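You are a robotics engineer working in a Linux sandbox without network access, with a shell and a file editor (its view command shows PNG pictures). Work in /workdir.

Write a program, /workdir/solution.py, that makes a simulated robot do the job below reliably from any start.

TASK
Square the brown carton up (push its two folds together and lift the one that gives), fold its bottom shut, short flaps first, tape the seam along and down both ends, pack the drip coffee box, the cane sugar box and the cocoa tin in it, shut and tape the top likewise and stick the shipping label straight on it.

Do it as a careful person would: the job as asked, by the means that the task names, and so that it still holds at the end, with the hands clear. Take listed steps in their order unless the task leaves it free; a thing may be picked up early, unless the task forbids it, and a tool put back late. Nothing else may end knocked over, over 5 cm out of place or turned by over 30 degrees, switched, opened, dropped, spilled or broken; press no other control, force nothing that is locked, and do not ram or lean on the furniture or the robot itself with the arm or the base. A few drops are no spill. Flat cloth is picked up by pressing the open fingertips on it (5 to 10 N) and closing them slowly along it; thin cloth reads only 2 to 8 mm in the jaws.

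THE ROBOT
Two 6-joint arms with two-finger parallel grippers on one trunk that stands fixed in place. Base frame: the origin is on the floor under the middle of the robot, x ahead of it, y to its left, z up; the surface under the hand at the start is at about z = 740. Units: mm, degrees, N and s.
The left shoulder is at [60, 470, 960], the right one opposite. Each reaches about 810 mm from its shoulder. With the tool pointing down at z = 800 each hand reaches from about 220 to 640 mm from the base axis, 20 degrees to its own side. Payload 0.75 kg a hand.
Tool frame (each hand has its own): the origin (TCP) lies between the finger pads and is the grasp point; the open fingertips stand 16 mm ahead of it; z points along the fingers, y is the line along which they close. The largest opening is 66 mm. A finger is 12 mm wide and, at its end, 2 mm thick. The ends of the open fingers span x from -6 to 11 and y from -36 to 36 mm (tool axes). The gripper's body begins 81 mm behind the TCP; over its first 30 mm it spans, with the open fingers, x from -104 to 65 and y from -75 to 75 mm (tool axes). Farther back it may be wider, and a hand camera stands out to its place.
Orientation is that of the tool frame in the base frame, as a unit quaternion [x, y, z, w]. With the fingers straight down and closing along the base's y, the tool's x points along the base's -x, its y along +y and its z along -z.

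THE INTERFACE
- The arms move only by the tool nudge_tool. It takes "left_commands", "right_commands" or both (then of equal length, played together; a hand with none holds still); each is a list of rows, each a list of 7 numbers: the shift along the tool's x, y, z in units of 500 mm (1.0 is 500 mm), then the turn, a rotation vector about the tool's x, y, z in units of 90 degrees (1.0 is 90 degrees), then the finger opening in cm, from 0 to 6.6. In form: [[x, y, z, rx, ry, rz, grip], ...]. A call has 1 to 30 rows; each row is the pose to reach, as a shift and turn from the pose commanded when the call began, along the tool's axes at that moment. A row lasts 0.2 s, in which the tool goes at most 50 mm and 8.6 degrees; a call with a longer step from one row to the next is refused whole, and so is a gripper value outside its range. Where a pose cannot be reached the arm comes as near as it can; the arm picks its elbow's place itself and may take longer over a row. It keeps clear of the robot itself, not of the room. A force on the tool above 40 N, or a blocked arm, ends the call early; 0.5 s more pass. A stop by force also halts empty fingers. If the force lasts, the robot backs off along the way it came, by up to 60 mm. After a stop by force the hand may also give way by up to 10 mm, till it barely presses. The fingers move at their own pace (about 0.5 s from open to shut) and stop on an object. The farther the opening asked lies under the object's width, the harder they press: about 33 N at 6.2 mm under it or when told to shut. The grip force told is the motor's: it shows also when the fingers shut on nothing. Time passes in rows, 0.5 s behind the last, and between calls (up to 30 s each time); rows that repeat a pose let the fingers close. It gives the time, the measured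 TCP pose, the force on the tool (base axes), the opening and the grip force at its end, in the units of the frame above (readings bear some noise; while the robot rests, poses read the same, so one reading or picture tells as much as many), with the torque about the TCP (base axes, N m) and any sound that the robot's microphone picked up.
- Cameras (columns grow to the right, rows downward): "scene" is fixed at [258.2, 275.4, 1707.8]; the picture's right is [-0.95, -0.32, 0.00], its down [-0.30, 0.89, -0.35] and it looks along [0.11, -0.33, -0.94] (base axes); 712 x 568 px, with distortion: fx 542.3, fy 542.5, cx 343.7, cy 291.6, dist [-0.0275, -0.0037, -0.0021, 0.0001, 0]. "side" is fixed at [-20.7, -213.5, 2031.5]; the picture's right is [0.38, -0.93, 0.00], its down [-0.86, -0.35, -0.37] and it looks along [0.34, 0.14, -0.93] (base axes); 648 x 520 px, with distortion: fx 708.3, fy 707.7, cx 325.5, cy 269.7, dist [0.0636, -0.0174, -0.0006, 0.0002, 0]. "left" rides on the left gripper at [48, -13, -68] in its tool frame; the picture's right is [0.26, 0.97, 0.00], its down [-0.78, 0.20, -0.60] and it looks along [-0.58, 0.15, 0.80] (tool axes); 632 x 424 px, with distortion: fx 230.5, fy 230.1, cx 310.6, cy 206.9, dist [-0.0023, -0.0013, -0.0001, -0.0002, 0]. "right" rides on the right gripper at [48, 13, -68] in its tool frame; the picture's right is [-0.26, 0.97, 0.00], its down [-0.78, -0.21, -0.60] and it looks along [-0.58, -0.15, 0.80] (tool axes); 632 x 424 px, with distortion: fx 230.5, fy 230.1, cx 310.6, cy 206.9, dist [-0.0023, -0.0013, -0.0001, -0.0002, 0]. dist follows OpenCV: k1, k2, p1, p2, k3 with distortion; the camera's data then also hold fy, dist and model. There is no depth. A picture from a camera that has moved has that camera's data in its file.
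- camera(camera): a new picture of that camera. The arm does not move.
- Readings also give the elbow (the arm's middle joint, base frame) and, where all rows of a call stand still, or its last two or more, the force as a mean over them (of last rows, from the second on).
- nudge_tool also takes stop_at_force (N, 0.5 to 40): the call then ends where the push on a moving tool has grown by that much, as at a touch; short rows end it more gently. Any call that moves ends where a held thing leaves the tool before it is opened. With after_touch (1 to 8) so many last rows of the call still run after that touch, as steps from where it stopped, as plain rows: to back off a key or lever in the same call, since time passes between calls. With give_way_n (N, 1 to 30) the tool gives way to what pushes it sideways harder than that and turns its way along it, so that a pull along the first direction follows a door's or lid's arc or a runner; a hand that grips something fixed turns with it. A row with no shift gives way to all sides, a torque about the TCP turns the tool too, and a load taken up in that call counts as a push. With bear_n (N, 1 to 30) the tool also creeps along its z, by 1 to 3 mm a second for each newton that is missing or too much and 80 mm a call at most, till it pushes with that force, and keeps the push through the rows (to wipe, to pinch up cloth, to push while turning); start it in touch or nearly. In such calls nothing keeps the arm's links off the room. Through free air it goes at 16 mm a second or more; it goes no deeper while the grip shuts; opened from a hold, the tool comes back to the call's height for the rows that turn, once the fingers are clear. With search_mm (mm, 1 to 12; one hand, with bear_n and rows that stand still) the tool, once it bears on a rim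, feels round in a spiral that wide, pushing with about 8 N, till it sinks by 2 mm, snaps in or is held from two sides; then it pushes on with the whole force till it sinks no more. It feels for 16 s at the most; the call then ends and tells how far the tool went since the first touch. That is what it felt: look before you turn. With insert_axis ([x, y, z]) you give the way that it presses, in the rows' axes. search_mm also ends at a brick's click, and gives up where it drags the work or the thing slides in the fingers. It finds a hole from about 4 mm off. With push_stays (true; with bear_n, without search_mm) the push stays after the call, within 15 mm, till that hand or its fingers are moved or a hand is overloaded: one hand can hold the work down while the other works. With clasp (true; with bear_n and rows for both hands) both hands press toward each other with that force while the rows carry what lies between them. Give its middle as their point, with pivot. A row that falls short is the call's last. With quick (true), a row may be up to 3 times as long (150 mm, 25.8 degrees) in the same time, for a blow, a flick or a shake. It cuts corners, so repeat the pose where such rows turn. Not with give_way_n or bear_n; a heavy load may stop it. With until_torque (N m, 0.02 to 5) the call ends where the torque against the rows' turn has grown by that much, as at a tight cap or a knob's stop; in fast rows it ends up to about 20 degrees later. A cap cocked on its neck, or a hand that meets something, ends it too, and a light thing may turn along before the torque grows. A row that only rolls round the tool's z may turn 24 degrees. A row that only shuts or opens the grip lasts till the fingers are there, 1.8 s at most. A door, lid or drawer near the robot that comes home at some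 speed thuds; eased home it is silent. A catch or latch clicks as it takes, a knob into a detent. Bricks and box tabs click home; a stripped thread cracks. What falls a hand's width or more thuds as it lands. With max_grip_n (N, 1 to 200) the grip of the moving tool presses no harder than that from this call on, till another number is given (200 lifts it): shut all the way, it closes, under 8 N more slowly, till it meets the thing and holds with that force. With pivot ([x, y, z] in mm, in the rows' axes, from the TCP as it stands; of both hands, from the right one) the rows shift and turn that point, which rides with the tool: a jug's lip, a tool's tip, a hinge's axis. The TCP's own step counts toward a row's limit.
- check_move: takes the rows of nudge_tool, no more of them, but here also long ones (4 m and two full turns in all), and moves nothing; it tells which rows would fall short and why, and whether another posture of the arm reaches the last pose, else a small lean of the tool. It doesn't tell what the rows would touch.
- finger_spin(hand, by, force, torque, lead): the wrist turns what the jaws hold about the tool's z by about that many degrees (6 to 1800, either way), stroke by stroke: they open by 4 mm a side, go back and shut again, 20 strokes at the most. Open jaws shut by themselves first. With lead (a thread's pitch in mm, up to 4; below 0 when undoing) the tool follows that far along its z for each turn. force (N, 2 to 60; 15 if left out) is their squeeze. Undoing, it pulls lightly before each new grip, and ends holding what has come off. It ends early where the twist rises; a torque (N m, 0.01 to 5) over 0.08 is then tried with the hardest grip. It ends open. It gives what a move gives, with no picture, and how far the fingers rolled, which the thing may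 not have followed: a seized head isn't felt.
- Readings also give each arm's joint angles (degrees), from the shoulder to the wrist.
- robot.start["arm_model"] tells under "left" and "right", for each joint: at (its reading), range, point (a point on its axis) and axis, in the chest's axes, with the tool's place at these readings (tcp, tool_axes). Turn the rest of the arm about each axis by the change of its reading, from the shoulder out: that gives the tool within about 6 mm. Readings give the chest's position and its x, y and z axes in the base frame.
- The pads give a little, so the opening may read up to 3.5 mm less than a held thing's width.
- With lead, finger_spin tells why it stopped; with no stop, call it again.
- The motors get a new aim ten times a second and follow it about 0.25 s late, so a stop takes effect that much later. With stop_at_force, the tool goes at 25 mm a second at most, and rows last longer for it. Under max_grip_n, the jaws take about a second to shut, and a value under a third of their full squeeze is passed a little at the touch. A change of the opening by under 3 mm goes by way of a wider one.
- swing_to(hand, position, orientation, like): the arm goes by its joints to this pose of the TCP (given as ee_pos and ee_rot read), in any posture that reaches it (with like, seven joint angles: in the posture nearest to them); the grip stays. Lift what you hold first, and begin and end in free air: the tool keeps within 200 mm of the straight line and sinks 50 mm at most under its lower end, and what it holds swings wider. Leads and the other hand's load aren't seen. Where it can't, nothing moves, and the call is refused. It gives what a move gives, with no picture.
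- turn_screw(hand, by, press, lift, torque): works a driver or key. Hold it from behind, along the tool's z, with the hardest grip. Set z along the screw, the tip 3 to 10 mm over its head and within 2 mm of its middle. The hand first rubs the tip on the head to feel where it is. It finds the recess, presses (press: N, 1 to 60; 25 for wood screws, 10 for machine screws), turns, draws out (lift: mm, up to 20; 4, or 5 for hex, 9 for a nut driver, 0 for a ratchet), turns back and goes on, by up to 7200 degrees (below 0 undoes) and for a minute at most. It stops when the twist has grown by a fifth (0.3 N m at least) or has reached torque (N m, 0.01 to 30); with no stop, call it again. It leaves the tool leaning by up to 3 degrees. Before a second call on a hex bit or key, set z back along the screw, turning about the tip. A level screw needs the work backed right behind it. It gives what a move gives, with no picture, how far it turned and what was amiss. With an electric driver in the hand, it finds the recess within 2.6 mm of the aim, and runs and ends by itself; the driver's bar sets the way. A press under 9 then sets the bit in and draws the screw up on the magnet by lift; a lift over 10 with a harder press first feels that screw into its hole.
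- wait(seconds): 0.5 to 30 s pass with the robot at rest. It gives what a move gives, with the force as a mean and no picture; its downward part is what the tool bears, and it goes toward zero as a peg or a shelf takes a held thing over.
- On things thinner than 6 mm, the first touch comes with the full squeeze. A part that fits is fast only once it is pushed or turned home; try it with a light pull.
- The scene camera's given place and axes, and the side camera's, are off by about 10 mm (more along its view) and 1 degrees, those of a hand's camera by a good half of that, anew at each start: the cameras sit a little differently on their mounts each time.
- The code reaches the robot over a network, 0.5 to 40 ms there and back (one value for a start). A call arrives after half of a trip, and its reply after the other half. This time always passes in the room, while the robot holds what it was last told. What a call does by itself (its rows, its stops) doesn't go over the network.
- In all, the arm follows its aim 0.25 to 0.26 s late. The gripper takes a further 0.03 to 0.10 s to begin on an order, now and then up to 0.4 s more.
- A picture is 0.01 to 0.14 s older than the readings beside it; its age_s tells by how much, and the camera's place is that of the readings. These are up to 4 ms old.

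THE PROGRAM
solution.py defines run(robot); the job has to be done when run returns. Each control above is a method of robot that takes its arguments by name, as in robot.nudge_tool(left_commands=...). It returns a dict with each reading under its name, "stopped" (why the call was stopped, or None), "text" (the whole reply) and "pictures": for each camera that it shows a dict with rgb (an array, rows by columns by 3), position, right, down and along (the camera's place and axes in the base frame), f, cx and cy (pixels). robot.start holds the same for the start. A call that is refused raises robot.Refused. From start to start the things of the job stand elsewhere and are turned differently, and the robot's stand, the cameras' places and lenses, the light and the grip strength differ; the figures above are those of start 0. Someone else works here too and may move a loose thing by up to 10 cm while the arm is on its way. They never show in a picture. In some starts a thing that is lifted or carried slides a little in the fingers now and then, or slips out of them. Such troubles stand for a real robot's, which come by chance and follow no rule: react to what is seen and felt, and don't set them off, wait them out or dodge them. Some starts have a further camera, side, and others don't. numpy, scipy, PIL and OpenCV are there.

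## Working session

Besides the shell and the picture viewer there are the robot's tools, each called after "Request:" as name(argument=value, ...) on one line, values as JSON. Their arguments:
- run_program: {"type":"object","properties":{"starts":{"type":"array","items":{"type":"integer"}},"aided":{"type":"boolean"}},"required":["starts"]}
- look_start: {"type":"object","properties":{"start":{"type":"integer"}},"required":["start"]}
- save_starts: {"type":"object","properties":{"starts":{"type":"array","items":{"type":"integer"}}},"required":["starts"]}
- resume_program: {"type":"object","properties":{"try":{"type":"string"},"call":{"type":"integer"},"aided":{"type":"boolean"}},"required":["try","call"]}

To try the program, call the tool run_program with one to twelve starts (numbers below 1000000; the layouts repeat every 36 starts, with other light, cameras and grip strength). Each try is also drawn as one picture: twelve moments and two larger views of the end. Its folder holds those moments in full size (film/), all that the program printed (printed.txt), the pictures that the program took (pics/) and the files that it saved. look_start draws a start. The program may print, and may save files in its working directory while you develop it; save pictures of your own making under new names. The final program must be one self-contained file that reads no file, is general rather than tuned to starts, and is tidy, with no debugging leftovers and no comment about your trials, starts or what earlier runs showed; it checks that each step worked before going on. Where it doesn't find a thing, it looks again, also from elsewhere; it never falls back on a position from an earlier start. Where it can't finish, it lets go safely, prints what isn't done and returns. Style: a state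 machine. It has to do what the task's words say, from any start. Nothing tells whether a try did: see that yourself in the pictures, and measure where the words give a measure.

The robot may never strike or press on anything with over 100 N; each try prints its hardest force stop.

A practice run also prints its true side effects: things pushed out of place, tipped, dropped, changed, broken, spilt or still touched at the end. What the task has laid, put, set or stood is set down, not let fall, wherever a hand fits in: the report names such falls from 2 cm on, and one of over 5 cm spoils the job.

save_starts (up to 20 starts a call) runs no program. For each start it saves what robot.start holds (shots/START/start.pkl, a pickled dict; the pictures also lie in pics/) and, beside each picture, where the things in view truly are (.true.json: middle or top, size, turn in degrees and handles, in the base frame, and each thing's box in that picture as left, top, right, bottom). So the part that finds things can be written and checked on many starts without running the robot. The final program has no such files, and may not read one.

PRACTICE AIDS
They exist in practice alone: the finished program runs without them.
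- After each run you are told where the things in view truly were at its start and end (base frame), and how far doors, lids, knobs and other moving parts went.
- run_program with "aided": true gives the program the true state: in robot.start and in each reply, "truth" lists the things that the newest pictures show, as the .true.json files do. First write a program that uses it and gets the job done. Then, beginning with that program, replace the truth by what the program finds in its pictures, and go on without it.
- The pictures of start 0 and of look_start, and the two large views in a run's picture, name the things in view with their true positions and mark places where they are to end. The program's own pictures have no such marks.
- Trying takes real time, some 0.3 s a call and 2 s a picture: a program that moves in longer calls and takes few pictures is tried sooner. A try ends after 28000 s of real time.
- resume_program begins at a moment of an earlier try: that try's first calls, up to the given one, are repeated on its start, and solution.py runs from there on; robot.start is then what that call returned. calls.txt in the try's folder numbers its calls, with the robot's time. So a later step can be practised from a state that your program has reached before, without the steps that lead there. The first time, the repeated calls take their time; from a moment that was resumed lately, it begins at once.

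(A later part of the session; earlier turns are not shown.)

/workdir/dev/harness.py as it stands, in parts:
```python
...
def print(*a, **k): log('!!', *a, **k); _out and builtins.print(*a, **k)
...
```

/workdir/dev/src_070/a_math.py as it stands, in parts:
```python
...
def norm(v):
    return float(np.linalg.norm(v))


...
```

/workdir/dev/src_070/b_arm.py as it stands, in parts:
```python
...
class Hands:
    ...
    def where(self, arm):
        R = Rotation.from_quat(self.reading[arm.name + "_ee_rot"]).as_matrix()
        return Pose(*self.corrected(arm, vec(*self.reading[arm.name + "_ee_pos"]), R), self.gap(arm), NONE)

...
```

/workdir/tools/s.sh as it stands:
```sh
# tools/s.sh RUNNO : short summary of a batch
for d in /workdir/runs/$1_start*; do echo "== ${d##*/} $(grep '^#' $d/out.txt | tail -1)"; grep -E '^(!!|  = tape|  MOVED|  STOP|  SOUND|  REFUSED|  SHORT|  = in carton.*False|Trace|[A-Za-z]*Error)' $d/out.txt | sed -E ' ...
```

```bash
cd /workdir && for d in runs/070_* runs/060_*; do echo $d; grep -A9 -m1 -E '^# [0-9]+ square' $d/out.txt | grep -E '^ *m' | head -4 | sed -E 's/\[ +/[/g; s/ +/ /g'| cut -c1-130; done | head -130
```

```text
runs/070_start20
runs/070_start21
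 m109 l [363 95 752] e[-2 -1 0] F[2 -2 2] g0 r [428 -294 753] e[-1 -1 1] F[-4 -1 2] g0 
 m110 l [362 96 741] e[-3 0 7] F[-12 14 20] g0 r [431 -293 742] e[2 -1 8] F[-11 -6 18] g0 
 m111 l [364 95 741] e[-2 -1 3] F[0 0 -1] g0 r [431 -295 745] e[2 -2 0] F[4 1 -4] g0 
 m112 l [368 91 741] e[2 3 3] F[-6 12 10] g0 r [433 -282 746] e[6 -9 1] F[-1 -6 1] g0 
runs/070_start23
 m110 l [375 71 750] e[-5 -2 -2] F[-1 0 2] g0 r [413 -320 753] e[0 -1 1] F[-2 0 1] g0 
 m111 l [375 71 741] e[-5 -2 7] F[-12 14 18] g0 r [414 -320 741] e[1 -1 7] F[-11 -5 20] g0 
 m112 l [375 71 741] e[-4 -2 3] F[-1 0 0] g0 r [413 -321 745] e[1 -2 2] F[4 0 -4] g0 
 m113 l [381 68 742] e[0 3 3] F[-6 10 8] g0 r [418 -312 746] e[7 -12 2] F[-4 -8 2] g0 
runs/070_start26
 m156 l [351 76 751] e[-2 -2 -1] F[0 0 2] g0 r [416 -312 752] e[0 0 0] F[-4 0 2] g0 
 m157 l [350 76 743] e[-4 -1 9] F[-10 14 22] g0 r [417 -312 740] e[2 0 6] F[-9 -6 17] g0 
 m158 l [350 76 744] e[-4 -2 3] F[2 -1 -2] g0 r [416 -313 743] e[1 -2 0] F[4 0 -3] g0 
 m159 l [356 72 743] e[1 3 3] F[-6 12 10] g0 r [418 -305 742] e[5 -13 0] F[3 -8 -1] g0 
runs/070_start27
 m97 l [312 72 752] e[-3 1 0] F[0 -1 3] g0 r [415 -312 752] e[0 -2 0] F[-4 0 2] g0 
 m98 l [311 70 747] e[0 0 0] F[0 -2 0] g0 r [417 -311 741] e[0 0 1] F[1 -2 4] g0 
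 m99 l [311 82 858] e[3 3 -2] F[0 0 -3] g0 r [420 -325 852] e[1 -2 1] F[0 0 -2] g0 
runs/070_start30
 m102 l [368 76 752] e[-4 -2 0] F[1 0 2] g0 r [411 -315 753] e[-1 -1 1] F[-3 0 1] g0 
 m103 l [369 76 740] e[-3 -1 6] F[-8 11 14] g0 r [414 -315 742] e[2 0 8] F[-10 -6 20] g0 
 m104 l [369 76 741] e[-3 -1 4] F[-1 0 0] g0 r [412 -317 746] e[0 -2 2] F[4 1 -3] g0 
 m105 l [374 71 741] e[1 2 3] F[-5 10 10] g0 r [418 -308 746] e[8 -13 2] F[-3 -8 1] g0 
runs/070_start31
 m105 l [380 97 751] e[-2 -1 -1] F[0 0 2] g0 r [405 -297 754] e[3 -1 2] F[-1 0 2] g0 
 m106 l [381 96 741] e[-2 -2 7] F[-10 13 17] g0 r [403 -297 741] e[2 -1 7] F[-11 -6 19] g0 
 m107 l [382 95 742] e[-1 -2 3] F[0 0 -2] g0 r [401 -299 745] e[0 -3 1] F[4 0 -4] g0 
 m108 l [387 94 741] e[4 4 3] F[-6 12 13] g0 r [406 -290 743] e[6 -14 -1] F[-4 -9 3] g0 
runs/070_start32
 m126 l [338 71 751] e[-2 0 -1] F[0 0 2] g0 r [440 -310 754] e[1 -1 2] F[-3 0 1] g0 
 m127 l [338 72 743] e[-2 0 9] F[-9 16 23] g0 r [442 -310 741] e[3 -1 7] F[-9 -4 14] g0 
 m128 l [338 72 743] e[-2 0 3] F[0 -1 -2] g0 r [440 -312 746] e[1 -2 2] F[4 1 -4] g0 
 m129 l [341 67 743] e[-1 3 3] F[-6 11 10] g0 r [440 -300 748] e[6 -10 3] F[4 -5 -1] g0 
runs/070_start34
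 m117 l [329 73 753] e[-2 0 1] F[1 -1 2] g0 r [425 -311 753] e[1 -1 1] F[-4 0 2] g0 
 m118 l [330 72 743] e[-1 0 9] F[-9 15 22] g0 r [427 -311 741] e[2 -1 7] F[-9 -4 18] g0 
 m119 l [329 71 743] e[-2 -1 4] F[0 -1 -1] g0 r [425 -313 746] e[1 -2 2] F[3 0 -3] g0 
 m120 l [334 67 743] e[1 3 3] F[-6 11 12] g0 r [426 -303 745] e[6 -12 1] F[3 -5 -3] g0 
runs/070_start36
 m96 l [373 80 752] e[-3 0 0] F[-1 -1 3] g0 r [405 -314 753] e[0 -1 1] F[-3 0 2] g0 
 m97 l [373 78 742] e[-3 -2 8] F[-9 12 19] g0 r [406 -314 740] e[1 -1 6] F[-9 -4 15] g0 
 m98 l [373 78 742] e[-3 -2 3] F[0 -1 -2] g0 r [406 -315 745] e[1 -2 2] F[3 1 -4] g0 
 m99 l [378 75 742] e[2 3 3] F[-5 9 9] g0 r [407 -304 742] e[4 -10 -1] F[-2 -7 3] g0 
runs/070_start38
 m114 l [308 44 752] e[-1 0 0] F[1 0 2] g0 r [406 -337 752] e[-1 0 0] F[-4 -1 2] g0 
 m115 l [308 45 743] e[-2 0 9] F[-8 18 24] g0 r [409 -337 740] e[2 0 6] F[-9 -3 17] g0 
 m116 l [309 44 743] e[0 0 4] F[1 0 -1] g0 r [408 -338 744] e[0 -1 1] F[4 1 -3] g0 
 m117 l [312 40 743] e[1 3 3] F[-5 12 11] g0 r [408 -327 743] e[5 -9 1] F[5 -6 -4] g0 
runs/070_start39
 m101 l [378 76 752] e[-2 -1 0] F[0 -1 1] g0 r [398 -317 753] e[-1 0 1] F[-4 0 1] g0 
 m102 l [378 76 741] e[-2 -1 7] F[-8 11 14] g0 r [400 -317 740] e[1 0 6] F[-9 -5 18] g0 
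 m103 l [378 75 742] e[-2 -1 3] F[-2 0 -2] g0 r [399 -318 745] e[1 -2 1] F[3 0 -4] g0 
 m104 l [383 73 741] e[3 4 3] F[-5 11 9] g0 r [403 -309 742] e[6 -13 -1] F[-3 -8 3] g0 
runs/060_start0
 m97 l [384 73 753] e[-3 -2 1] F[1 -1 2] g0 r [404 -320 754] e[1 -1 2] F[-2 1 2] g0 
 m98 l [385 73 742] e[-2 -2 8] F[-9 12 16] g0 r [405 -320 741] e[1 -1 7] F[-10 -4 19] g0 
 m99 l [385 72 742] e[-2 -3 4] F[2 -3 -2] g0 r [404 -321 745] e[1 -2 1] F[4 1 -2] g0 
 m100 l [389 70 742] e[2 3 3] F[-5 11 8] g0 r [407 -309 743] e[4 -11 -1] F[-3 -7 2] g0 
runs/060_start11
 m120 l [328 47 751] e[-4 0 -1] F[2 -1 2] g0 r [407 -341 753] e[0 -1 1] F[-4 -1 2] g0 
 m121 l [329 46 741] e[-3 0 7] F[-9 14 17] g0 r [409 -341 741] e[3 0 7] F[-9 -3 17] g0 
 m122 l [331 45 742] e[-1 -2 5] F[1 0 0] g0 r [407 -343 745] e[1 -2 2] F[3 0 -3] g0 
 m123 l [334 41 741] e[1 3 3] F[-6 12 12] g0 r [409 -335 744] e[7 -14 1] F[5 -7 -3] g0 
runs/060_start13
 m108 l [373 80 752] e[-2 -1 0] F[1 -1 1] g0 r [412 -313 754] e[0 -2 2] F[-3 -1 2] g0 
 m109 l [373 80 740] e[-2 -2 6] F[-8 12 14] g0 r [413 -312 741] e[2 -2 7] F[-10 -5 22] g0 
 m110 l [374 79 740] e[-1 -2 4] F[3 -2 -3] g0 r [411 -314 743] e[0 -3 0] F[3 1 -3] g0 
 m111 l [378 76 740] e[2 3 3] F[-4 9 8] g0 r [416 -302 744] e[6 -11 0] F[-2 -6 2] g0 
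runs/060_start15
 m113 l [373 75 751] e[-3 0 -1] F[0 0 1] g0 r [399 -320 752] e[-1 -1 0] F[-3 0 1] g0 
 m114 l [373 75 744] e[-3 1 10] F[-12 19 25] g0 r [402 -320 741] e[3 -1 7] F[-11 -6 23] g0 
 m115 l [376 74 744] e[0 -1 4] F[0 0 -1] g0 r [401 -320 744] e[2 -1 0] F[4 1 -3] g0 
 m116 l [379 71 744] e[3 4 3] F[-5 11 10] g0 r [404 -309 743] e[5 -10 -1] F[-3 -8 3] g0 
runs/060_start16
 m113 l [343 74 752] e[-1 -1 0] F[0 -1 2] g0 r [439 -309 753] e[0 -2 1] F[-4 0 2] g0 
 m114 l [344 73 741] e[0 -2 7] F[-8 12 16] g0 r [441 -309 740] e[2 -1 6] F[-8 -3 12] g0 
 m115 l [343 73 741] e[0 -2 3] F[1 0 0] g0 r [440 -310 745] e[1 -2 2] F[3 1 -3] g0 
 m116 l [346 70 741] e[0 3 3] F[-7 12 11] g0 r [439 -300 743] e[6 -12 0] F[6 -6 -3] g0 
runs/060_start17
 m96 l [393 49 752] e[-3 0 0] F[0 0 1] g0 r [385 -347 754] e[0 -1 2] F[-3 0 2] g0 
 m97 l [394 47 742] e[-2 -2 8] F[-8 10 14] g0 r [388 -346 741] e[3 -1 7] F[-9 -4 20] g0 
 m98 l [395 47 742] e[-1 -2 3] F[4 -4 -3] g0 r [386 -348 745] e[1 -2 1] F[2 0 -4] g0 
 m99 l [399 45 742] e[4 4 3] F[-5 10 8] g0 r [391 -336 743] e[5 -11 -1] F[-2 -7 2] g0 
runs/060_start19
 m115 l [375 98 752] e[-3 0 0] F[1 -1 2] g0 r [414 -295 753] e[1 0 1] F[-3 -1 2] g0 
 m116 l [376 97 741] e[-2 -1 7] F[-7 10 17] g0 r [414 -295 740] e[1 -1 6] F[-8 -4 15] g0 
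 m117 l [377 96 741] e[-1 -2 3] F[1 -1 -2] g0 r [414 -295 745] e[1 -1 2] F[3 1 -3] g0 
 m118 l [381 93 741] e[3 3 3] F[-6 9 8] g0 r [415 -285 742] e[4 -10 -1] F[-4 -6 2] g0 
runs/060_start24
 m125 l [314 36 752] e[-3 -1 0] F[1 -1 2] g0 r [402 -349 754] e[0 0 2] F[-3 0 3] g0 
 m126 l [315 34 742] e[-2 -2 8] F[-8 13 17] g0 r [404 -349 740] e[3 0 6] F[-7 -3 17] g0 
 m127 l [316 34 742] e[0 -3 4] F[2 -2 -2] g0 r [402 -350 744] e[0 -1 1] F[3 0 -4] g0 
 m128 l [318 30 742] e[0 2 3] F[-6 13 11] g0 r [403 -342 744] e[6 -14 1] F[5 -8 -4] g0 
runs/060_start25
 m115 l [370 79 752] e[-3 0 0] F[0 0 1] g0 r [407 -314 754] e[1 0 2] F[-2 -1 2] g0 
 m116 l [371 79 744] e[-2 0 10] F[-14 17 23] g0 r [407 -314 741] e[1 0 7] F[-11 -5 19] g0 
 m117 l [372 78 744] e[-2 -1 4] F[2 0 -2] g0 r [407 -315 746] e[1 -2 1] F[4 0 -4] g0 
 m118 l [377 75 744] e[2 4 3] F[-5 11 8] g0 r [408 -303 744] e[4 -10 -1] F[-3 -7 1] g0 
runs/060_start28
 m129 l [326 71 752] e[-1 1 0] F[0 0 2] g0 r [450 -306 753] e[1 -1 1] F[-3 0 1] g0 
 m130 l [326 70 742] e[-2 0 8] F[-9 14 21] g0 r [453 -306 741] e[4 -1 7] F[-6 -2 11] g0 
 m131 l [325 70 742] e[-2 0 3] F[-2 2 4] g0 r [450 -307 745] e[1 -2 2] F[4 0 -2] g0 
 m132 l [330 65 742] e[0 2 3] F[-7 13 14] g0 r [449 -298 745] e[6 -12 1] F[5 -6 -3] g0 
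runs/060_start35
 m116 l [350 73 753] e[-2 0 1] F[1 -1 2] g0 r [438 -311 754] e[1 0 2] F[-3 -1 1] g0 
 m117 l [349 73 742] e[-2 -1 8] F[-10 13 18] g0 r [441 -311 740] e[4 0 6] F[-8 -3 14] g0 
 m118 l [351 72 742] e[0 -2 3] F[2 -2 -2] g0 r [438 -313 744] e[1 -2 1] F[4 0 -4] g0 
 m119 l [353 69 742] e[0 3 3] F[-5 10 10] g0 r [438 -304 744] e[5 -12 1] F[6 -6 -4] g0 
runs/060_start9
 m111 l [374 78 752] e[-2 -1 0] F[0 -1 1] g0 r [404 -318 753] e[1 -3 1] F[-3 -1 2] g0 
 m112 l [373 79 742] e[-3 1 8] F[-11 17 22] g0 r [405 -317 741] e[2 -3 7] F[-11 -6 20] g0 
 m113 l [373 78 742] e[-3 0 3] F[0 0 0] g0 r [405 -318 745] e[2 -3 1] F[4 0 -3] g0 
 m114 l [378 74 742] e[2 3 3] F[-7 11 11] g0 r [406 -307 743] e[4 -12 -1] F[-3 -8 3] g0 
```

```bash
cd /workdir && cat src/e_eyes.py; W=170 tools/o.sh 070_start27 0 100 | grep -v '^ m' | head -60
```

```text
# ----------------------------------------------------------------------------------------------- looking

# A view: the hand's heading from the arm's own plane, its pitch and its roll.
VIEWS = [(0, 72, 0), (28, 55, 0), (-28, 58, 0), (0, 90, 0), (35, 80, 0), (-15, 42, 0)]
SEAM_VIEWS = [((0, 58, 0), (55, 58, 0)), ((-22, 45, 0), (72, 48, 0)), ((22, 68, 0), (40, 42, 0))]   # left, right
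CALIBRATION_VIEWS = [(0, 75, 0), (35, 45, 55), (-10, 30, 0), (-35, 50, -60), (10, 90, -140), (25, 75, 110)]


# The edges of an open finger in the hand camera's view: where each begins, its way, and the steps along it.
FINGER_EDGES = [((-0.9, 32.5, 15.7), (-.36, .1, -1), range(3, 56, 4)), ((-0.9, 32.5, 15.7), (1, 0, 0), range(3, 8)),
                ((8.6, 34.8, 15.7), (.21, .42, -1), range(3, 43, 3))]


def camera_mount(picture, tool, brightest):
    """How a hand's camera sits on its mount, from where it shows the fingers: they are dark in every picture."""
    triples = np.array([[np.add(start, np.multiply(way, step)), np.add(start, np.multiply(way, step + 1)), (3, 38, 0)]
                        for start, way, steps in FINGER_EDGES for step in steps])
    points, ahead, within = (tool.p + np.vstack([triples, triples * (1, -1, 1)]) @ tool.R.T).transpose(1, 0, 2)
    nudge, prior = np.zeros(6), np.diag(MOUNT_SPREAD ** -2)
    for reach in (32, 24, 16, 12, 8, 4, 3, 3):
        pixels = picture.project(points, nudge)
        normals = (picture.project(ahead, nudge) - pixels)[:, ::-1] * (1, -1)
        normals *= (np.sign(((pixels - picture.project(within, nudge)) * normals).sum(1)) / np.hypot(*normals.T))[:, None]
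        offsets = np.arange(-reach, reach, 0.25)
        probes = (pixels[:, None] + normals[:, None] * offsets[:, None]).astype("f4")
        profile = cv2.remap(brightest, probes[..., 0], probes[..., 1], cv2.INTER_LINEAR, None, cv2.BORDER_REPLICATE)
        rise = (profile[:, 6:] - profile[:, :-6]) * (profile[:, :-6] < 100)
        error = offsets[rise.argmax(1) + 3]
        jacobian = np.array([((picture.project(points, nudge + step) - pixels) * normals).sum(1) / 0.1
                             for step in 0.1 * np.eye(6)]).T
        weighted = jacobian.T * (rise.max(1) > 10) / ((reach / 5) ** 2 + error ** 2)
        nudge += np.linalg.solve(weighted @ jacobian + prior, weighted @ error - prior @ nudge)
    if np.median(abs(error)) > 0.8:
        raise Setback("the fingers were not made out")
    return (nudge.reshape(2, 3) @ tool.R).ravel()


class Eyes:
    """Takes pictures, calibrates the arms by them and finds things."""

    def __init__(self, hands):
        self.hands = hands
        self.slack = LOOSE_CAMERA_SLACK
        self.cells = cuboid(range(200, 700, 10), range(0, 500, 10), (TABLE,))
        self.bare = np.zeros(len(self.cells), bool)

    def shoot(self, camera):
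        shot = self.hands.robot.camera(camera=camera)["pictures"][camera]
        left, _, right = np.linalg.svd(np.column_stack([shot["right"], shot["down"], shot["along"]]))
        return shot, vec(*shot["position"]), left @ right

    def overview(self, camera="scene"):
        return Picture(*self.shoot(camera), LOOSE_CAMERA_SLACK)

    def snap(self, arm):
        """A picture from a hand's camera, where it now is; it also adds to the map of the bare table."""
        self.hands.wait(0.5)
        shot, p, R = self.shoot(arm.name)
        picture = Picture(shot, *self.hands.corrected(arm, p, R), self.slack)
        picture.remounted(self.hands.where(arm).R, arm.mount)
        if self.slack is CAMERA_SLACK:
            self.bare |= picture.sample(picture.plain & (picture.strength < .08), self.cells)
        return picture

    def viewpoint(self, arm, target, distance, view):
        """A posture from which the camera sees the target clear of the fingers, as near to the view as may be."""
        swing, pitch, roll = view
        for lower, farther in itertools.product((0, 12, 24, 36), (1, .85, 1.2)):
            R = pitched(heading_of(target - arm.shoulder) + swing * arm.sign, pitch - lower, roll * arm.sign)
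            camera = target - R @ unit(vec(-.26, -.06 * arm.sign, .96)) * distance * farther
            pose = Pose(camera - R @ vec(48, 13 * arm.sign, -68), R, OPEN, NONE)
            for q in sorted(arm.postures(pose), key=lambda q: abs(q[3])):
                if ((q > LOWEST + 8).all() and (q < HIGHEST - 8).all() and abs(q[0] - 20) < 70 and abs(q[3]) < 125
                        and arm.spare_reach(pose) > 12 and self.hands.clearance(arm, q) > 35):
                    return q
        return None

    def look(self, arm, target, distance, view):
        q = self.viewpoint(arm, target, distance, view)
        if q is None:
            return None
        if abs(q - arm.q).max() > 0.5:
            self.hands.travel(arm, q)
        if arm.goal.grip < OPEN:
            self.hands.grip(arm, OPEN)
        return self.snap(arm)

    def locate(self, what, seek, target, distance, arms, enough=0.8):
        """Look from view after view till seek(pictures) gives a good sighting. The first views aim at the target,
        later ones at what was glimpsed or around it, and the fixed cameras help with where to aim."""
        best = Sighting(None, None, 0, None)
        for k, view in enumerate(VIEWS):
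            if k == 2 and best.quality < 0.4:
                fixed = [name for name in self.hands.robot.start["pictures"] if name not in ("left", "right")]
                glimpses = [seek([self.overview(name)]) for name in fixed]
                best = best_of([best, *(glimpse._replace(quality=min(glimpse.quality, .45)) for glimpse in glimpses)])
            aim = vec(*best.x[:2], target[2]) if best.quality > 0.3 else target + (k > 1) * 110 * toward(90 * k)
            pictures = [picture for arm in arms if (picture := self.look(arm, aim, distance, view))]
            if pictures:
                best = best_of([best, seek(pictures)])
            if best.quality > max(enough - 0.06 * k, 0.55):
                return best
        raise Setback(f"the {what} was not found")

    def calibrate(self, flat):
        """Find both cameras' mounts from the fingers, then the joints' offsets from many views of the flat carton."""
        hands, pictures, effects, mounts = self.hands, [], [], []
        for index, arm in enumerate(hands.arms):
            own = []
            for view in CALIBRATION_VIEWS:
                picture = self.look(arm, vec(*flat[:2], TABLE), 360, view)
                if picture and fit(FLAT_CARTON, flat, [picture]).quality > 0.35:
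                    _, R, axes, points = arm.chain(arm.q)
                    joints = np.vstack([np.radians(np.cross(axes, picture.p - points)).T, axes.T])
                    effects.append(np.kron(np.eye(2)[index], np.hstack([joints, np.kron(np.eye(2), R)])))
                    own.append((picture, hands.where(arm)))
            hands.rest(arm)
            if len(own) < 4:
                raise Setback("the flat carton was seen too seldom")
            mounts.append(camera_mount(*own[0], np.max([picture.value for picture, _ in own], axis=0)))
            pictures += [picture.remounted(tool.R, mounts[-1]) for picture, tool in own]
        effect, spread = np.vstack(effects), np.diag(np.tile(ARM_SPREAD, 2) ** 2)
        slack = np.tile(CAMERA_SLACK, len(pictures))
        covariance = effect @ spread @ effect.T + np.diag(slack ** 2)
        sighting = fit(FLAT_CARTON, flat, pictures, covariance)
        errors = spread @ effect.T @ np.linalg.solve(covariance, sighting.nudges.ravel())
        unexplained = (sighting.nudges.ravel() - effect @ errors) / slack
        if sighting.quality < 0.3 or unexplained.std() > 1.3:
            raise Setback("the views of the flat carton disagree")
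        for arm, mount, error in zip(hands.arms, mounts, errors.reshape(2, 12)):
            arm.zero, arm.mount, arm.q = error[:6], mount + error[6:], arm.q + error[:6]
            arm.goal = arm.pose_at(arm.q, arm.goal.grip)
        self.slack = CAMERA_SLACK
        return sighting


# 0 calibrate t=0 real=0
 find [5] card q 0.99 [404.3 -217. -72.1] 0.1s
 = flat [404.3 -217. -72.1] err [-11.4 5.8 1.1]
 fit [9, 12, 16, 20, 24, 28, 31, 35, 39, 43] q 0.68 [408.3 -222.2 -73.1]
 cal left [-1.3 -2. 1.2 3.8 2.9 2.2] [2.7 -10.7 -7.5 0. -0.5 0.1]
 cal right [-0.5 -0.2 -0.3 2.1 2.6 0.7] [-7.3 -1.7 0.4 -0.1 -0.4 -0.4]
 find [46] card q 0.97 [434.8 -204.5 -72.2] 0.1s
# 46 survey t=55 real=91
 find [49] teal q 0.93 [469.8 225.7 -62.7] 0.1s
 find [49] teal q 0.86 [461.4 227.3 -63.9] 0.2s
 = drip coffee box [469.8 225.7] err [-9.2 2.7] 0
 find [49] yellow q 0.87 [325.2 78.2 66.6] 0.1s
 find [49] yellow q 0.72 [324. 80.5 66.7] 0.1s
 = cane sugar box [325.2 78.2] err [-9.8 0.2] -0
 find [49] red q 0.94 [427.6 95. 0.2] 0.0s
 find [49] red q 0.90 [422.2 98.3 52.] 0.2s
 = cocoa tin [427.6 95.] err [-10.4 4.] 0
 find [49] white q 0.94 [533.4 73.5 -1.1] 0.1s
 find [49] light q 0.00 [520. 190. 0.] 0.0s
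 = label [533.4 73.5] err [-17.6 8.5] -0.1
 find [55] red q 0.97 [422.5 -583.3 37.5] 0.1s
 = gun [422.5 -583.3] err [-7.2 1.4] 0.5
# 55 clear_table t=64 real=111
 enter 56 left room 14 option [1] [63 38 67 -13 86 132]
 find [61] yellow q 0.98 [325.1 89.1 66.7] 0.1s
 find [61] yellow q 0.74 [321.2 66.2 66.2] 0.1s
 = cane sugar box [325.1 89.1] err [-9.9 11.1] -0
# 69 clear_table t=93 real=164
 enter 69 left room 14 option [1] [51 26 86 -13 56 47]
 find [73] red q 0.99 [432.1 95.8 0.4] 0.0s
 find [73] red q 0.64 [427.2 96.9 80.] 0.2s
 = cocoa tin [432.1 95.8] err [-5.9 4.8] 0
# 81 clear_table t=118 real=221
# 81 lay_out t=118 real=221
 find [85] card q 0.96 [408.1 -220.7 -72.9] 0.1s
 = flat [408.1 -220.7 -72.9] err [-7.6 2.1 0.3]
 enter 85 right room 14 option [0] [35 19 106 2 45 -11]
 find [92] card q 0.99 [364. -116.4 -75.2] 0.1s
 = flat [364. -116.4 -75.2] err [-7.6 2.4 0.1]
# 92 square t=135 real=247
 enter 92 left room 14 option [0] [54 22 106 14 33 -32]
 enter 93 right room 14 option [0] [8 21 111 38 58 -120]
 find [96] card q 0.71 [397.6 -121.3 -74.9] 0.4s
 STOP 98 in row 6 (left hand): the force on the tool passed its limit at 43 N (the readings are from 
!! square: stopped in row 6 (left hand): the force on the tool passed its limit at 43 N (the readings are from after the stop); the commanded pose is now the measured one
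```

```bash
cd /workdir && cat src/c_vision.py src/d_shapes.py; cat dev/t_rehang.py
```

```text
# ------------------------------------------------------------------------------------------------ vision

# Colours in the plane of log(R/G), log(B/G): the range of hue and the least strength.
COLOURS = {"card": (-70, -38, 0.2), "yellow": (-100, -69, 0.3), "red": (-24, 20, 0.25),
           "teal": (160, 203, 0.2)}
CAMERA_SLACK = vec(1.5, 1.5, 1.5, .2, .2, .2)
LOOSE_CAMERA_SLACK = vec(10, 10, 10, 2, 2, 2)
MOUNT_SPREAD = vec(5, 5, 5, .4, .4, .4)
ARM_SPREAD = vec(.7, .7, .5, 1.6, 1.3, 2.2, .4, .4, .4, .2, .2, .2)   # joint offsets, and what is left of the mount

# colour: what it is seen by; hulls(x): its convex parts for the unknowns x (place, heading and maybe more);
# spread: how far each unknown may be from the guess; period: the turn after which it looks the same.
Shape = namedtuple("Shape", "colour hulls spread period")
Sighting = namedtuple("Sighting", "shape x quality nudges")


class Picture:
    """An undistorted picture, split into brightness, hue and colour strength, with its camera's pose."""

    def __init__(self, shot, p, R, slack):
        self.p, self.R, self.slack = p, R, slack
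        self.focal, self.centre = vec(shot["f"], shot.get("fy", shot["f"])), vec(shot["cx"], shot["cy"])
        lens = np.array([[self.focal[0], 0, self.centre[0]], [0, self.focal[1], self.centre[1]], [0, 0, 1]])
        rgb = cv2.undistort(np.asarray(shot["rgb"]), lens, vec(*shot.get("dist", [0] * 5)))
        self.rgb = cv2.GaussianBlur(rgb.astype("f4"), (0, 0), 0.7) + 4
        self.value = self.rgb.max(2)
        chroma = np.log(self.rgb[..., ::2] / self.rgb[..., 1:2])
        grey = (self.value > 80) & (self.value < 250) & (np.linalg.norm(chroma - (-.04, .01), axis=2) < .2)
        self.grey = np.median(self.value[grey]) if grey.sum() > 500 else 160
        if grey.sum() > 500:
            chroma -= np.median(chroma[grey], axis=0)
        self.hue = np.degrees(np.arctan2(chroma[..., 1], chroma[..., 0]))
        self.strength = np.hypot(chroma[..., 0], chroma[..., 1])
        self.plain = (self.value > .5 * self.grey) & (self.strength < .2)
        self.found = {}

    def remounted(self, tool_axes, mount):
        self.p, self.R = self.p + tool_axes @ mount[:3], turn(tool_axes @ mount[3:]) @ self.R
        return self

    def project(self, points, nudge=None):
        """Pixels of points; nudge shifts and turns the camera."""
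        p, R = (self.p, self.R) if nudge is None else (self.p + nudge[:3], turn(nudge[3:]) @ self.R)
        local = (points - p) @ R
        return local[:, :2] / np.maximum(local[:, 2:], 15) * self.focal + self.centre

    def on_plane(self, pixel, z):
        ray = self.R @ vec(*((pixel - self.centre) / self.focal), 1)
        return self.p + ray * (z - self.p[2]) / min(ray[2], -0.05)

    def sample(self, mask, points, nudge=None):
        """The mask's values at points; those outside the picture read False."""
        column, row = self.project(points, nudge).round().astype(int).T
        inside = (row >= 0) & (row < mask.shape[0]) & (column >= 0) & (column < mask.shape[1])
        return inside & mask[row * inside, column * inside].astype(bool)

    def mask(self, colour):
        if colour in ("light", "white"):
            return self.plain & (self.value > min(248, self.grey * (.8 if colour == "light" else 1.15)))
        low, high, least = COLOURS[colour]
        return ((self.hue - low) % 360 < high - low) & (self.strength > least) & (self.value > 28)

    def blobs(self, colour):
        """The outer contours of a colour's patches, the largest first."""
        if colour not in self.found:
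            mask = cv2.morphologyEx(self.mask(colour).astype("u1"), cv2.MORPH_CLOSE, np.ones((3, 3), "u1"))
            contours, nesting = cv2.findContours(mask, cv2.RETR_CCOMP, cv2.CHAIN_APPROX_NONE)
            outer = [c[:, 0] for k, c in enumerate(contours) if nesting[0, k, 3] < 0 and cv2.contourArea(c) > 60]
            self.found[colour] = sorted(outer, key=cv2.contourArea, reverse=True)
        return self.found[colour]

    def filled(self, polygons):
        image = np.zeros(self.value.shape, "u1")
        for polygon in polygons:
            cv2.fillPoly(image, [np.clip(polygon, -9999, 9999).round().astype("i4")], 1)
        return image.astype(bool)

    def silhouette(self, hulls, nudge=None):
        return [cv2.convexHull(self.project(hull, nudge).astype("f4"))[:, 0] for hull in hulls]

    def edges(self, blobs, colour, convex):
        """Sub-pixel points on the blobs' contours, and whether each is sure to be the thing's own edge."""
        points = np.vstack(blobs).astype(float)
        tangents = np.vstack([np.roll(blob, 3, 0) - np.roll(blob, -3, 0) for blob in blobs])
        keep = (points > 3).all(1) & (points < vec(*self.value.shape[::-1]) - 4).all(1) & tangents.any(1)
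        if convex:
            keep &= edge_distance(points, [points])[0] > -1.5
        keep = np.flatnonzero(keep)
        keep = keep[::max(1, len(keep) // 250)]
        if not len(keep):
            return np.zeros((0, 2)), np.zeros(0, bool)
        normals = tangents[keep, ::-1] * (1, -1) / np.linalg.norm(tangents[keep], axis=1)[:, None]
        offsets = np.arange(-3, 4.1, 0.5)
        probes = (points[keep, None] + normals[:, None] * offsets[:, None]).astype("f4")
        profile = cv2.remap(self.rgb, probes[..., 0], probes[..., 1], cv2.INTER_LINEAR, None, cv2.BORDER_REPLICATE)
        beyond = profile[:, -1]
        change = beyond - profile[:, 0]
        share = ((beyond[:, None] - profile) * change[:, None]).sum(2) / np.maximum((change ** 2).sum(1), 1)[:, None]
        depth = offsets[0] - 0.25 + 0.5 * np.clip(share, 0, 1).sum(1)
        column, row = np.clip(probes[:, -1].round().astype(int), 0, np.array(self.value.shape[::-1]) - 1).T
        sharp = np.ptp(np.log(beyond / profile[:, 0]), axis=1) > 0.12      # not a colour that fades into a highlight
        own = self.plain[row, column] & sharp | (colour in ("light", "white"))
        return points[keep] + normals * depth[:, None], own


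def edge_distance(points, corner_sets):
    """Signed distances of points from a union of convex hulls, with the two corners and the normal of the edge
    that each belongs to (the corners are numbered through all the sets)."""
    best, first = np.full(len(points), np.inf), 0
    ends, normals = np.zeros((len(points), 2), int), np.zeros((len(points), 2))
    for corners in corner_sets:
        ring = cv2.convexHull(corners.astype("f4"), returnPoints=False)[:, 0]
        pairs = np.column_stack([ring, np.roll(ring, -1)])
        sides = corners[pairs[:, 1]] - corners[ring]
        outward = sides[:, ::-1] * (1, -1) / np.maximum(np.hypot(*sides.T), 1e-6)[:, None]
        distances = points @ outward.T - (corners[ring] * outward).sum(1)
        side, distance = distances.argmax(1), distances.max(1)
        nearer = distance < best
        best[nearer], ends[nearer], normals[nearer] = distance[nearer], first + pairs[side[nearer]], outward[side[nearer]]
        first += len(corners)
    return best, ends, normals


def blobs_on(picture, shape, x):
    """The patches of the shape's colour that touch its silhouette; of a convex shape only those mostly within it."""
    hulls = shape.hulls(x)
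    expected = picture.filled(picture.silhouette(hulls))
    return [blob for blob in picture.blobs(shape.colour)
            if (picture.filled([blob]) & expected).sum() > (.3 if len(hulls) == 1 else .1) * cv2.contourArea(blob)]


def fit(shape, guess, pictures, camera_covariance=None):
    """Adjust a shape's unknowns, and slightly the cameras' poses, till its outline lies on the patches' edges."""
    count, n = len(pictures), len(guess)
    sizes = [len(hull) for hull in shape.hulls(guess)]
    if camera_covariance is None:
        camera_covariance = np.diag(np.concatenate([picture.slack for picture in pictures]) ** 2)
    prior = np.diag(np.r_[shape.spread ** -2.0, np.zeros(6 * count)])
    prior[n:, n:] = np.linalg.inv(camera_covariance)
    start = np.r_[guess, np.zeros(6 * count)]
    state, evidence = start.copy(), {}
    for sweep, scale in enumerate((20, 20, 14, 10, 7, 5, 4, 3, 2, 1.5, 1.2, 1, 1, 1)):
        corners = np.vstack(shape.hulls(state[:n]))
        varied = [np.vstack(shape.hulls(state[:n] + step)) for step in 0.1 * np.eye(n)]
        normal, gradient, agreeing = prior.copy(), prior @ (state - start), []
        for k, picture in enumerate(pictures):
            if sweep in (0, 5) and (blobs := blobs_on(picture, shape, state[:n])):
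                evidence[k] = picture.edges(blobs, shape.colour, len(sizes) == 1)
            if k not in evidence or len(evidence[k][0]) < 10:
                agreeing.append(0)
                continue
            points, own = evidence[k]
            columns = np.r_[:n, n + 6 * k:n + 6 * k + 6]
            nudge = state[columns[n:]]
            pixels = picture.project(corners, nudge)
            slopes = (np.array([picture.project(c, nudge) for c in varied]
                               + [picture.project(corners, nudge + step) for step in 0.1 * np.eye(6)]) - pixels) / 0.1
            error, ends, normals = edge_distance(points, np.split(pixels, np.cumsum(sizes)[:-1]))
            sides = pixels[ends[:, 1]] - pixels[ends[:, 0]]
            t = np.clip(((points - pixels[ends[:, 0]]) * sides).sum(1) / ((sides ** 2).sum(1) + 1e-9), 0, 1)[:, None]
            jacobian = -((slopes[:, ends[:, 0]] * (1 - t) + slopes[:, ends[:, 1]] * t) * normals).sum(2).T
            counts = own | (error > -max(1.5, scale / 3))
            weights = counts / (scale ** 2 + error ** 2) / 2
            normal[np.ix_(columns, columns)] += jacobian.T @ (jacobian * weights[:, None])
            gradient[columns] += jacobian.T @ (error * weights)
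            agreeing.append((abs(error) < 2).sum() / max(counts.sum(), 20))
        state -= np.linalg.solve(normal, gradient)
    nudges = state[n:].reshape(count, 6)
    quality = min(min(agreement, coverage(picture, shape, state[:n], nudge))
                  for picture, nudge, agreement in zip(pictures, nudges, agreeing))
    return Sighting(shape, state[:n], quality, nudges)


def best_of(sightings):
    return max(sightings, key=lambda sighting: sighting.quality)


def coverage(picture, shape, x, nudge):
    """The share of a silhouette that has the shape's colour; what is dark or coloured otherwise may hide some."""
    polygons = picture.silhouette(shape.hulls(x), nudge)
    expected, blobs = picture.filled(polygons), blobs_on(picture, shape, x)
    if len(polygons) == 1 and blobs:
        blobs = [cv2.convexHull(np.vstack(blobs))[:, 0]]
    seen = picture.filled(blobs)
    whole = max(expected.sum(), cv2.contourArea(polygons[0]), 1)
    shown = (expected & seen).sum()
    return min(shown / max((expected & (seen | picture.plain)).sum(), 1), 1.6 * shown / whole)


def find(shape, expected, pictures, within, check=None):
    """The best sighting of a shape within some distance of where it is expected: there, or at a patch of its colour."""
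    def guesses():
        yield expected
        hulls, picture = shape.hulls(expected), pictures[0]
        middle = hulls[0].mean(0)
        for blob in picture.blobs(shape.colour)[:12]:
            shift = (picture.on_plane((blob.min(0) + blob.max(0)) / 2, middle[2]) - middle)[:2]
            guess = np.r_[expected[:2] + shift, expected[2:]]
            main, whole = map(cv2.contourArea, picture.silhouette([hulls[0] + vec(*shift, 0),
                                                                   np.vstack(hulls) + vec(*shift, 0)]))
            if norm(shift) < within + 60 and .15 * main < cv2.contourArea(blob) < 2.2 * whole:
                for extra in range(0, shape.period, 45):
                    yield guess + extra * np.eye(len(guess))[2]

    best = Sighting(shape, expected, 0, None)
    for guess in guesses():
        sighting = fit(shape, guess, pictures)
        if (sighting.quality > best.quality and norm(sighting.x[:2] - expected[:2]) < within
                and (check is None or check(sighting.x, pictures[0]))):
            best = sighting
        if best.quality > 0.88:
            break
    best.x[2] = expected[2] + wrap(best.x[2] - expected[2], shape.period)
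    return best


# ------------------------------------------------------------------------------------------------ shapes

# The carton: half its length and width to the middle of the walls and to their outside; from its middle to the
# creases of the short and the long flaps; a flap's length; the height of its middle on its flaps and on its bottom.
HALF_LENGTH, HALF_WIDTH, OUTER_LENGTH, OUTER_WIDTH = 106.8, 76.7, 108.5, 78.5
SHORT_CREASE, LONG_CREASE, FLAP = 46.5, 50.3, 76.5
ON_FLAPS, ON_BOTTOM = TABLE + 126.5, TABLE + 52.5
LABEL_HEIGHT = TABLE + 75

Good = namedtuple("Good", "colour size")
COFFEE, SUGAR, TIN = "drip coffee box", "cane sugar box", "cocoa tin"
GOODS = {COFFEE: Good("teal", (105, 52, 42)), SUGAR: Good("yellow", (108, 42, 30)), TIN: Good("red", (54, 54, 40))}


def cuboid(*ranges):
    return np.array(list(itertools.product(*ranges)), float)


def cylinder(x, y, radius, heights):
    return np.array([(x + radius * c, y + radius * s, z) for c, s in map(cos_sin, range(0, 360, 18)) for z in heights])


def rigid(colour, parts, z, period):
    return Shape(colour, lambda x: [Frame(*x, z).place(part) for part in parts], vec(100, 100, 60), period)


FLAT_CARTON = rigid("card", [
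    cuboid((-181, 181), (-50, 50), (.5, 10)),
    cuboid((-177, -33), (-123, 123), (5, 10)), cuboid((-27, 177), (-126.5, 126.5), (8, 12)),
    cuboid((-177, 27), (-126.5, 126.5), (0, 4)), cuboid((33, 177), (-123, 123), (2, 6))], TABLE, 180)
LABEL = [cuboid((-50, 50), (-32, 32), (0,))]

# The tape gun, from its roller: x runs from the handle to the roller, z along the roller.
GUN_HANDLE = vec(-230.5, 33.2, 0)
GUN_RED = [cuboid((-64.5, 64.5), (-10.3, 10.3), (-14, 14)) + GUN_HANDLE, cylinder(-106, 60, 38, (25.3,))]
GUN_ROLL = cylinder(-106, 60, 54, (-25, 25))
GUN_HEIGHT = TABLE + 29
LYING_GUN = rigid("red", [part - GUN_HANDLE for part in GUN_RED], GUN_HEIGHT, 360)


def gun_pose(roll, incline, height, colour, part, least):
    """The handle of a gun that has come to rest in some way, and a check that another part shows its colour."""
    def posed(colour, part):
        return rigid(colour, [(part - GUN_HANDLE) @ (turn(-incline * Y) @ turn(roll * X)).T], TABLE + height, 360)

    def check(x, picture):
        outline = picture.silhouette(posed(colour, part).hulls(x))
        return (picture.filled(outline) & picture.mask(colour)).sum() > least * cv2.contourArea(outline[0])

    return posed("red", GUN_RED[0]), check


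GUN_POSES = {"hub up": gun_pose(0, 0, 29, "red", GUN_RED[1], 0.75),
             "on edge": gun_pose(-90, 21.5, 33, "card", GUN_ROLL, 0.33),
             "hub down": gun_pose(180, 5, 21, "card", GUN_ROLL, 0.12)}


def lying_tube(x):
    """The opened carton on its front wall: place and heading of that wall, and the angle of the short walls."""
    co, si = cos_sin(x[3])
    ring = [(u * (105 + 3.5 * si) + 150 * co * up, (4 + 153 * si) * up) for u in (-1, 1) for up in (0, 1)]
    return [Frame(*x[:3], TABLE).place(np.array([(u, v, z) for u, z in ring for v in (-125, 125)]))]


TUBE = Shape("card", lying_tube, vec(100, 100, 60, 30), 180)


def standing_carton(on_flaps):
    """The standing carton. Unknowns: place, heading, skew, and how far each upper flap leans in (short ones at -u
    and +u, long ones at -v and +v); standing on its flaps, how far those lean in."""
    unit_flap = cuboid((-1, 1), (0, FLAP), (-1.75, 1.75))
    body = cuboid((-OUTER_LENGTH, OUTER_LENGTH), (-OUTER_WIDTH, OUTER_WIDTH), (-48.4 if on_flaps else -52.5, 48.4))
    creases = [(-X, HALF_LENGTH, SHORT_CREASE, 72), (X, HALF_LENGTH, SHORT_CREASE, 72),
               (-Y, HALF_WIDTH, LONG_CREASE, 102), (Y, HALF_WIDTH, LONG_CREASE, 102)]

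    def hulls(x):
        parts = [body]
        for k, angle in enumerate(x[4:]):
            out, distance, height, half = creases[k % 4]
            up, (co, si) = (Z if k < 4 else -Z), cos_sin(angle)
            axes = np.array([half * (LEVEL - abs(out)), up * co - out * si, out * co + up * si])
            parts.append(out * distance + up * height + unit_flap @ axes)
        frame = Frame(*x[:3], ON_FLAPS if on_flaps else ON_BOTTOM)
        frame.v = toward(x[2] + 90 + x[3])
        return [frame.place(part) for part in parts]

    return Shape("card", hulls, np.r_[100, 100, 60, 4, [25] * 4, [2] * 4 * on_flaps], 180)


def good_shape(name, size, floor=TABLE):
    length, width, height = size
    if name != TIN:
        hull = cuboid((-length / 2, length / 2), (-width / 2, width / 2), (0, height))
    elif length == width:
        hull = cylinder(0, 0, width / 2, (0, height))
    else:
        hull = cylinder(0, height / 2, height / 2, (-width / 2, width / 2))[:, [0, 2, 1]]
    return rigid(GOODS[name].colour, [hull], floor, 1 if length == width else 180)


# Where the tape is to lie, from the middle of the carton's top: up the +u end, along the seam and down the other end.
TAPE_SPOTS = np.array([(OUTER_LENGTH, 0, z) for z in (-40, -25, -12)] + [(u, 0, 0) for u in np.linspace(95, -95, 9)]
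                      + [(-OUTER_LENGTH, 0, z) for z in (-12, -25, -40)])
TAPE_CONTRAST = 0.075


def tape_contrast(picture, top, nudge):
    """How much each of the tape's spots differs from the card to both sides of it; -1 where it is not in view."""
    normals = np.where(TAPE_SPOTS[:, 2:] < 0, np.sign(TAPE_SPOTS[:, :1]) * top.u, Z)
    rays = picture.p - top.place(TAPE_SPOTS)
    seen = (rays * normals).sum(1) > 0.22 * np.linalg.norm(rays, axis=1)
    card = picture.mask("card")
    colours = []
    for v in (-46, -11, 11, 46):
        points = top.place(TAPE_SPOTS + v * Y)
        pixels = picture.project(points, nudge).astype("f4")[None]
        colours.append(np.log(cv2.remap(picture.rgb, pixels, None, cv2.INTER_LINEAR)[0] + 1))
        seen &= picture.sample(card if abs(v) > 20 else picture.value > 40, points, nudge)
    change = (colours[1] + colours[2] - colours[0] - colours[3]) / 2
    return np.where(seen, np.linalg.norm(change - 0.6 * change.mean(1, keepdims=True), axis=1), -1)


def on_feeder(x, picture):
    """Whether the dark top of the feeder shows on three sides of a label."""
    around = np.array([(u, v, 0) for u in (-10, 10, 30, 50, 70) for v in (-45, 45)] + [(70, 0, 0), (70, 20, 0), (70, -20, 0)])
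    ahead = Frame(x[0], x[1], wrap(x[2], 180), LABEL_HEIGHT)
    return picture.sample(picture.value < .75 * picture.grey, ahead.place(around)).mean() > .8


def held_gun(hand, grip, spread):
    """The gun's handle and hub in the hand. Unknowns: how far the gun has slid along and across the fingers, and how
    far it has turned about their closing line and about the tool's axis."""
    def hulls(x):
        p, R = shifted_grip(grip, x)
        return [hand.p + (part - p) @ R @ hand.R.T for part in GUN_RED]

    return Shape("red", hulls, spread, 360)


def shifted_grip(grip, x):
    p, R = grip
    return p + R @ vec(x[0], 0, x[1]), R @ turn(vec(0, x[2], x[3]))


exec(open('/workdir/tools/v.py').read())
h=Hands(type('R',(),dict(start=pickle.load(open('shots/0/start.pkl','rb')))))
arm=h.right
class Got(Exception): pass
def enter(arm,paths,t): raise Got(h.plan(arm,paths,t),paths)
h.enter=enter
for home in [(300,-480,0),(300,-600,20),(357,-514,9),(345,-488,-4),(400,-550,30),(460,-610,20),(460,-480,-10)]:
    out=[]
    for gun in [(476,-582,50),(320,-543,22),(560,-440,42),(440,-480,100),(500,-400,-60),(450,-500,170)]:
        for down in (0,1):
            try: rehang_gun(h,Frame(*gun),Frame(*home),down)
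            except Got as e: p,paths=e.args; out.append('%4.0f'%p.room)
    print(home,*out)
try: rehang_gun(h,Frame(476,-582,50),Frame(357,-514,9),0)
except Got as e:
    p,paths=e.args; q=p.q
    for pose in p.path: q=arm.posture_near(pose,q); print(q.round(), round(arm.spare_reach(pose)))
```

```bash
cd /workdir && python3 - <<'E'
import glob,re
import numpy as np
from collections import defaultdict
mx=defaultdict(list)
for d in sorted(glob.glob('runs/070_*')+glob.glob('runs/060_*')):
    st=None; cur=defaultdict(float); where={}
    for l in open(d+'/out.txt'):
        m=re.match(r'# (\d+) (\w+)',l)
        if m: st=m[2]; n0=int(m[1]); continue
        m=re.match(r' +m(\d+)',l)
        if m:
            for a,f in re.findall(r'([lr]) \[[^\]]*\] e\[[^\]]*\] F\[([^\]]*)\]',l):
                F=np.linalg.norm([float(x) for x in f.split()])
                if F>cur[st,a]: cur[st,a]=F; where[st,a]=int(m[1])-n0
    for k,v in cur.items(): mx[k].append((round(v),where[k],d[5:]))
for k,v in mx.items(): print(k, sorted(v)[::-1][:3], np.median([x[0] for x in v]))
E
```

```text
Traceback (most recent call last):
  File "<stdin>", line 15, in <module>
KeyError: ('check_label', 'l')
```

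```bash
cd /workdir && N=40 W=170 tools/s.sh 070 | sed -n '/start32/,/start34/p'; grep -n 'check_gun\|= pose' runs/070_start32/out.txt | head -30; ls runs/070_start32 | head -20
```

```text
== 070_start32 # 740 end t=1142 real=1986
!! square: a fingertip slipped off a fold
!! square: a fingertip slipped off a fold
 = tape 52 51 49 30 51 51 51 50 51 52 51 50 41 39 38
 STOP 617 in row 15 (right hand): the held thing left the tool; the commanded pose is now the measured
!! tape: stopped in row 15 (right hand): the held thing left the tool; the commanded pose is now the measured one
!! check_gun: the right arm has no room for this
!! check_gun: the right arm has no room for this
!! check_gun: the right arm has no room for this
!! check_gun: the right arm has no room for this
 = tape 22 26 30 58 50 50 51 51 50 49 47 49 27 24 21
!! Not done: putting the tape gun back
== 070_start34 # 747 end t=1133 real=2079
334:# 359 check_gun t=563 real=994
337:  = pose hub up [ 395.9 -578.8] 25 true [381.0, -586.0, 769.0] 25.0 0
604:# 622 check_gun t=980 real=1747
609:  = pose on edge [ 609.4 -477.3] 118 true [601.0, -488.0, 772.0] 120.0 90
612:# 634 check_gun t=1001 real=1774
615:  = pose hub up [ 687.5 -446.4] 96 true [682.0, -460.0, 769.0] 97.0 0
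617:!! check_gun: the right arm has no room for this
618:# 639 check_gun t=1007 real=1782
620:  = pose hub up [ 688.9 -445.9] 97 true [682.0, -460.0, 769.0] 97.0 0
622:!! check_gun: the right arm has no room for this
623:# 643 check_gun t=1011 real=1787
625:  = pose hub up [ 689.3 -446.1] 97 true [682.0, -460.0, 769.0] 97.0 0
627:!! check_gun: the right arm has no room for this
628:# 647 check_gun t=1015 real=1794
630:  = pose hub up [ 689.1 -446.2] 97 true [682.0, -460.0, 769.0] 97.0 0
632:!! check_gun: the right arm has no room for this
633:# 651 check_gun t=1020 real=1800
635:  = pose hub up [ 688.8 -445.8] 97 true [682.0, -460.0, 769.0] 97.0 0
calls.txt
film
film.png
grips.pkl
log.pkl
out.txt
pics
printed.txt
see_0005.jpg
see_0009.jpg
see_0012.jpg
see_0016.jpg
see_0020.jpg
see_0024.jpg
see_0028.jpg
see_0031.jpg
see_0035.jpg
see_0039.jpg
see_0043.jpg
see_0046.jpg
```

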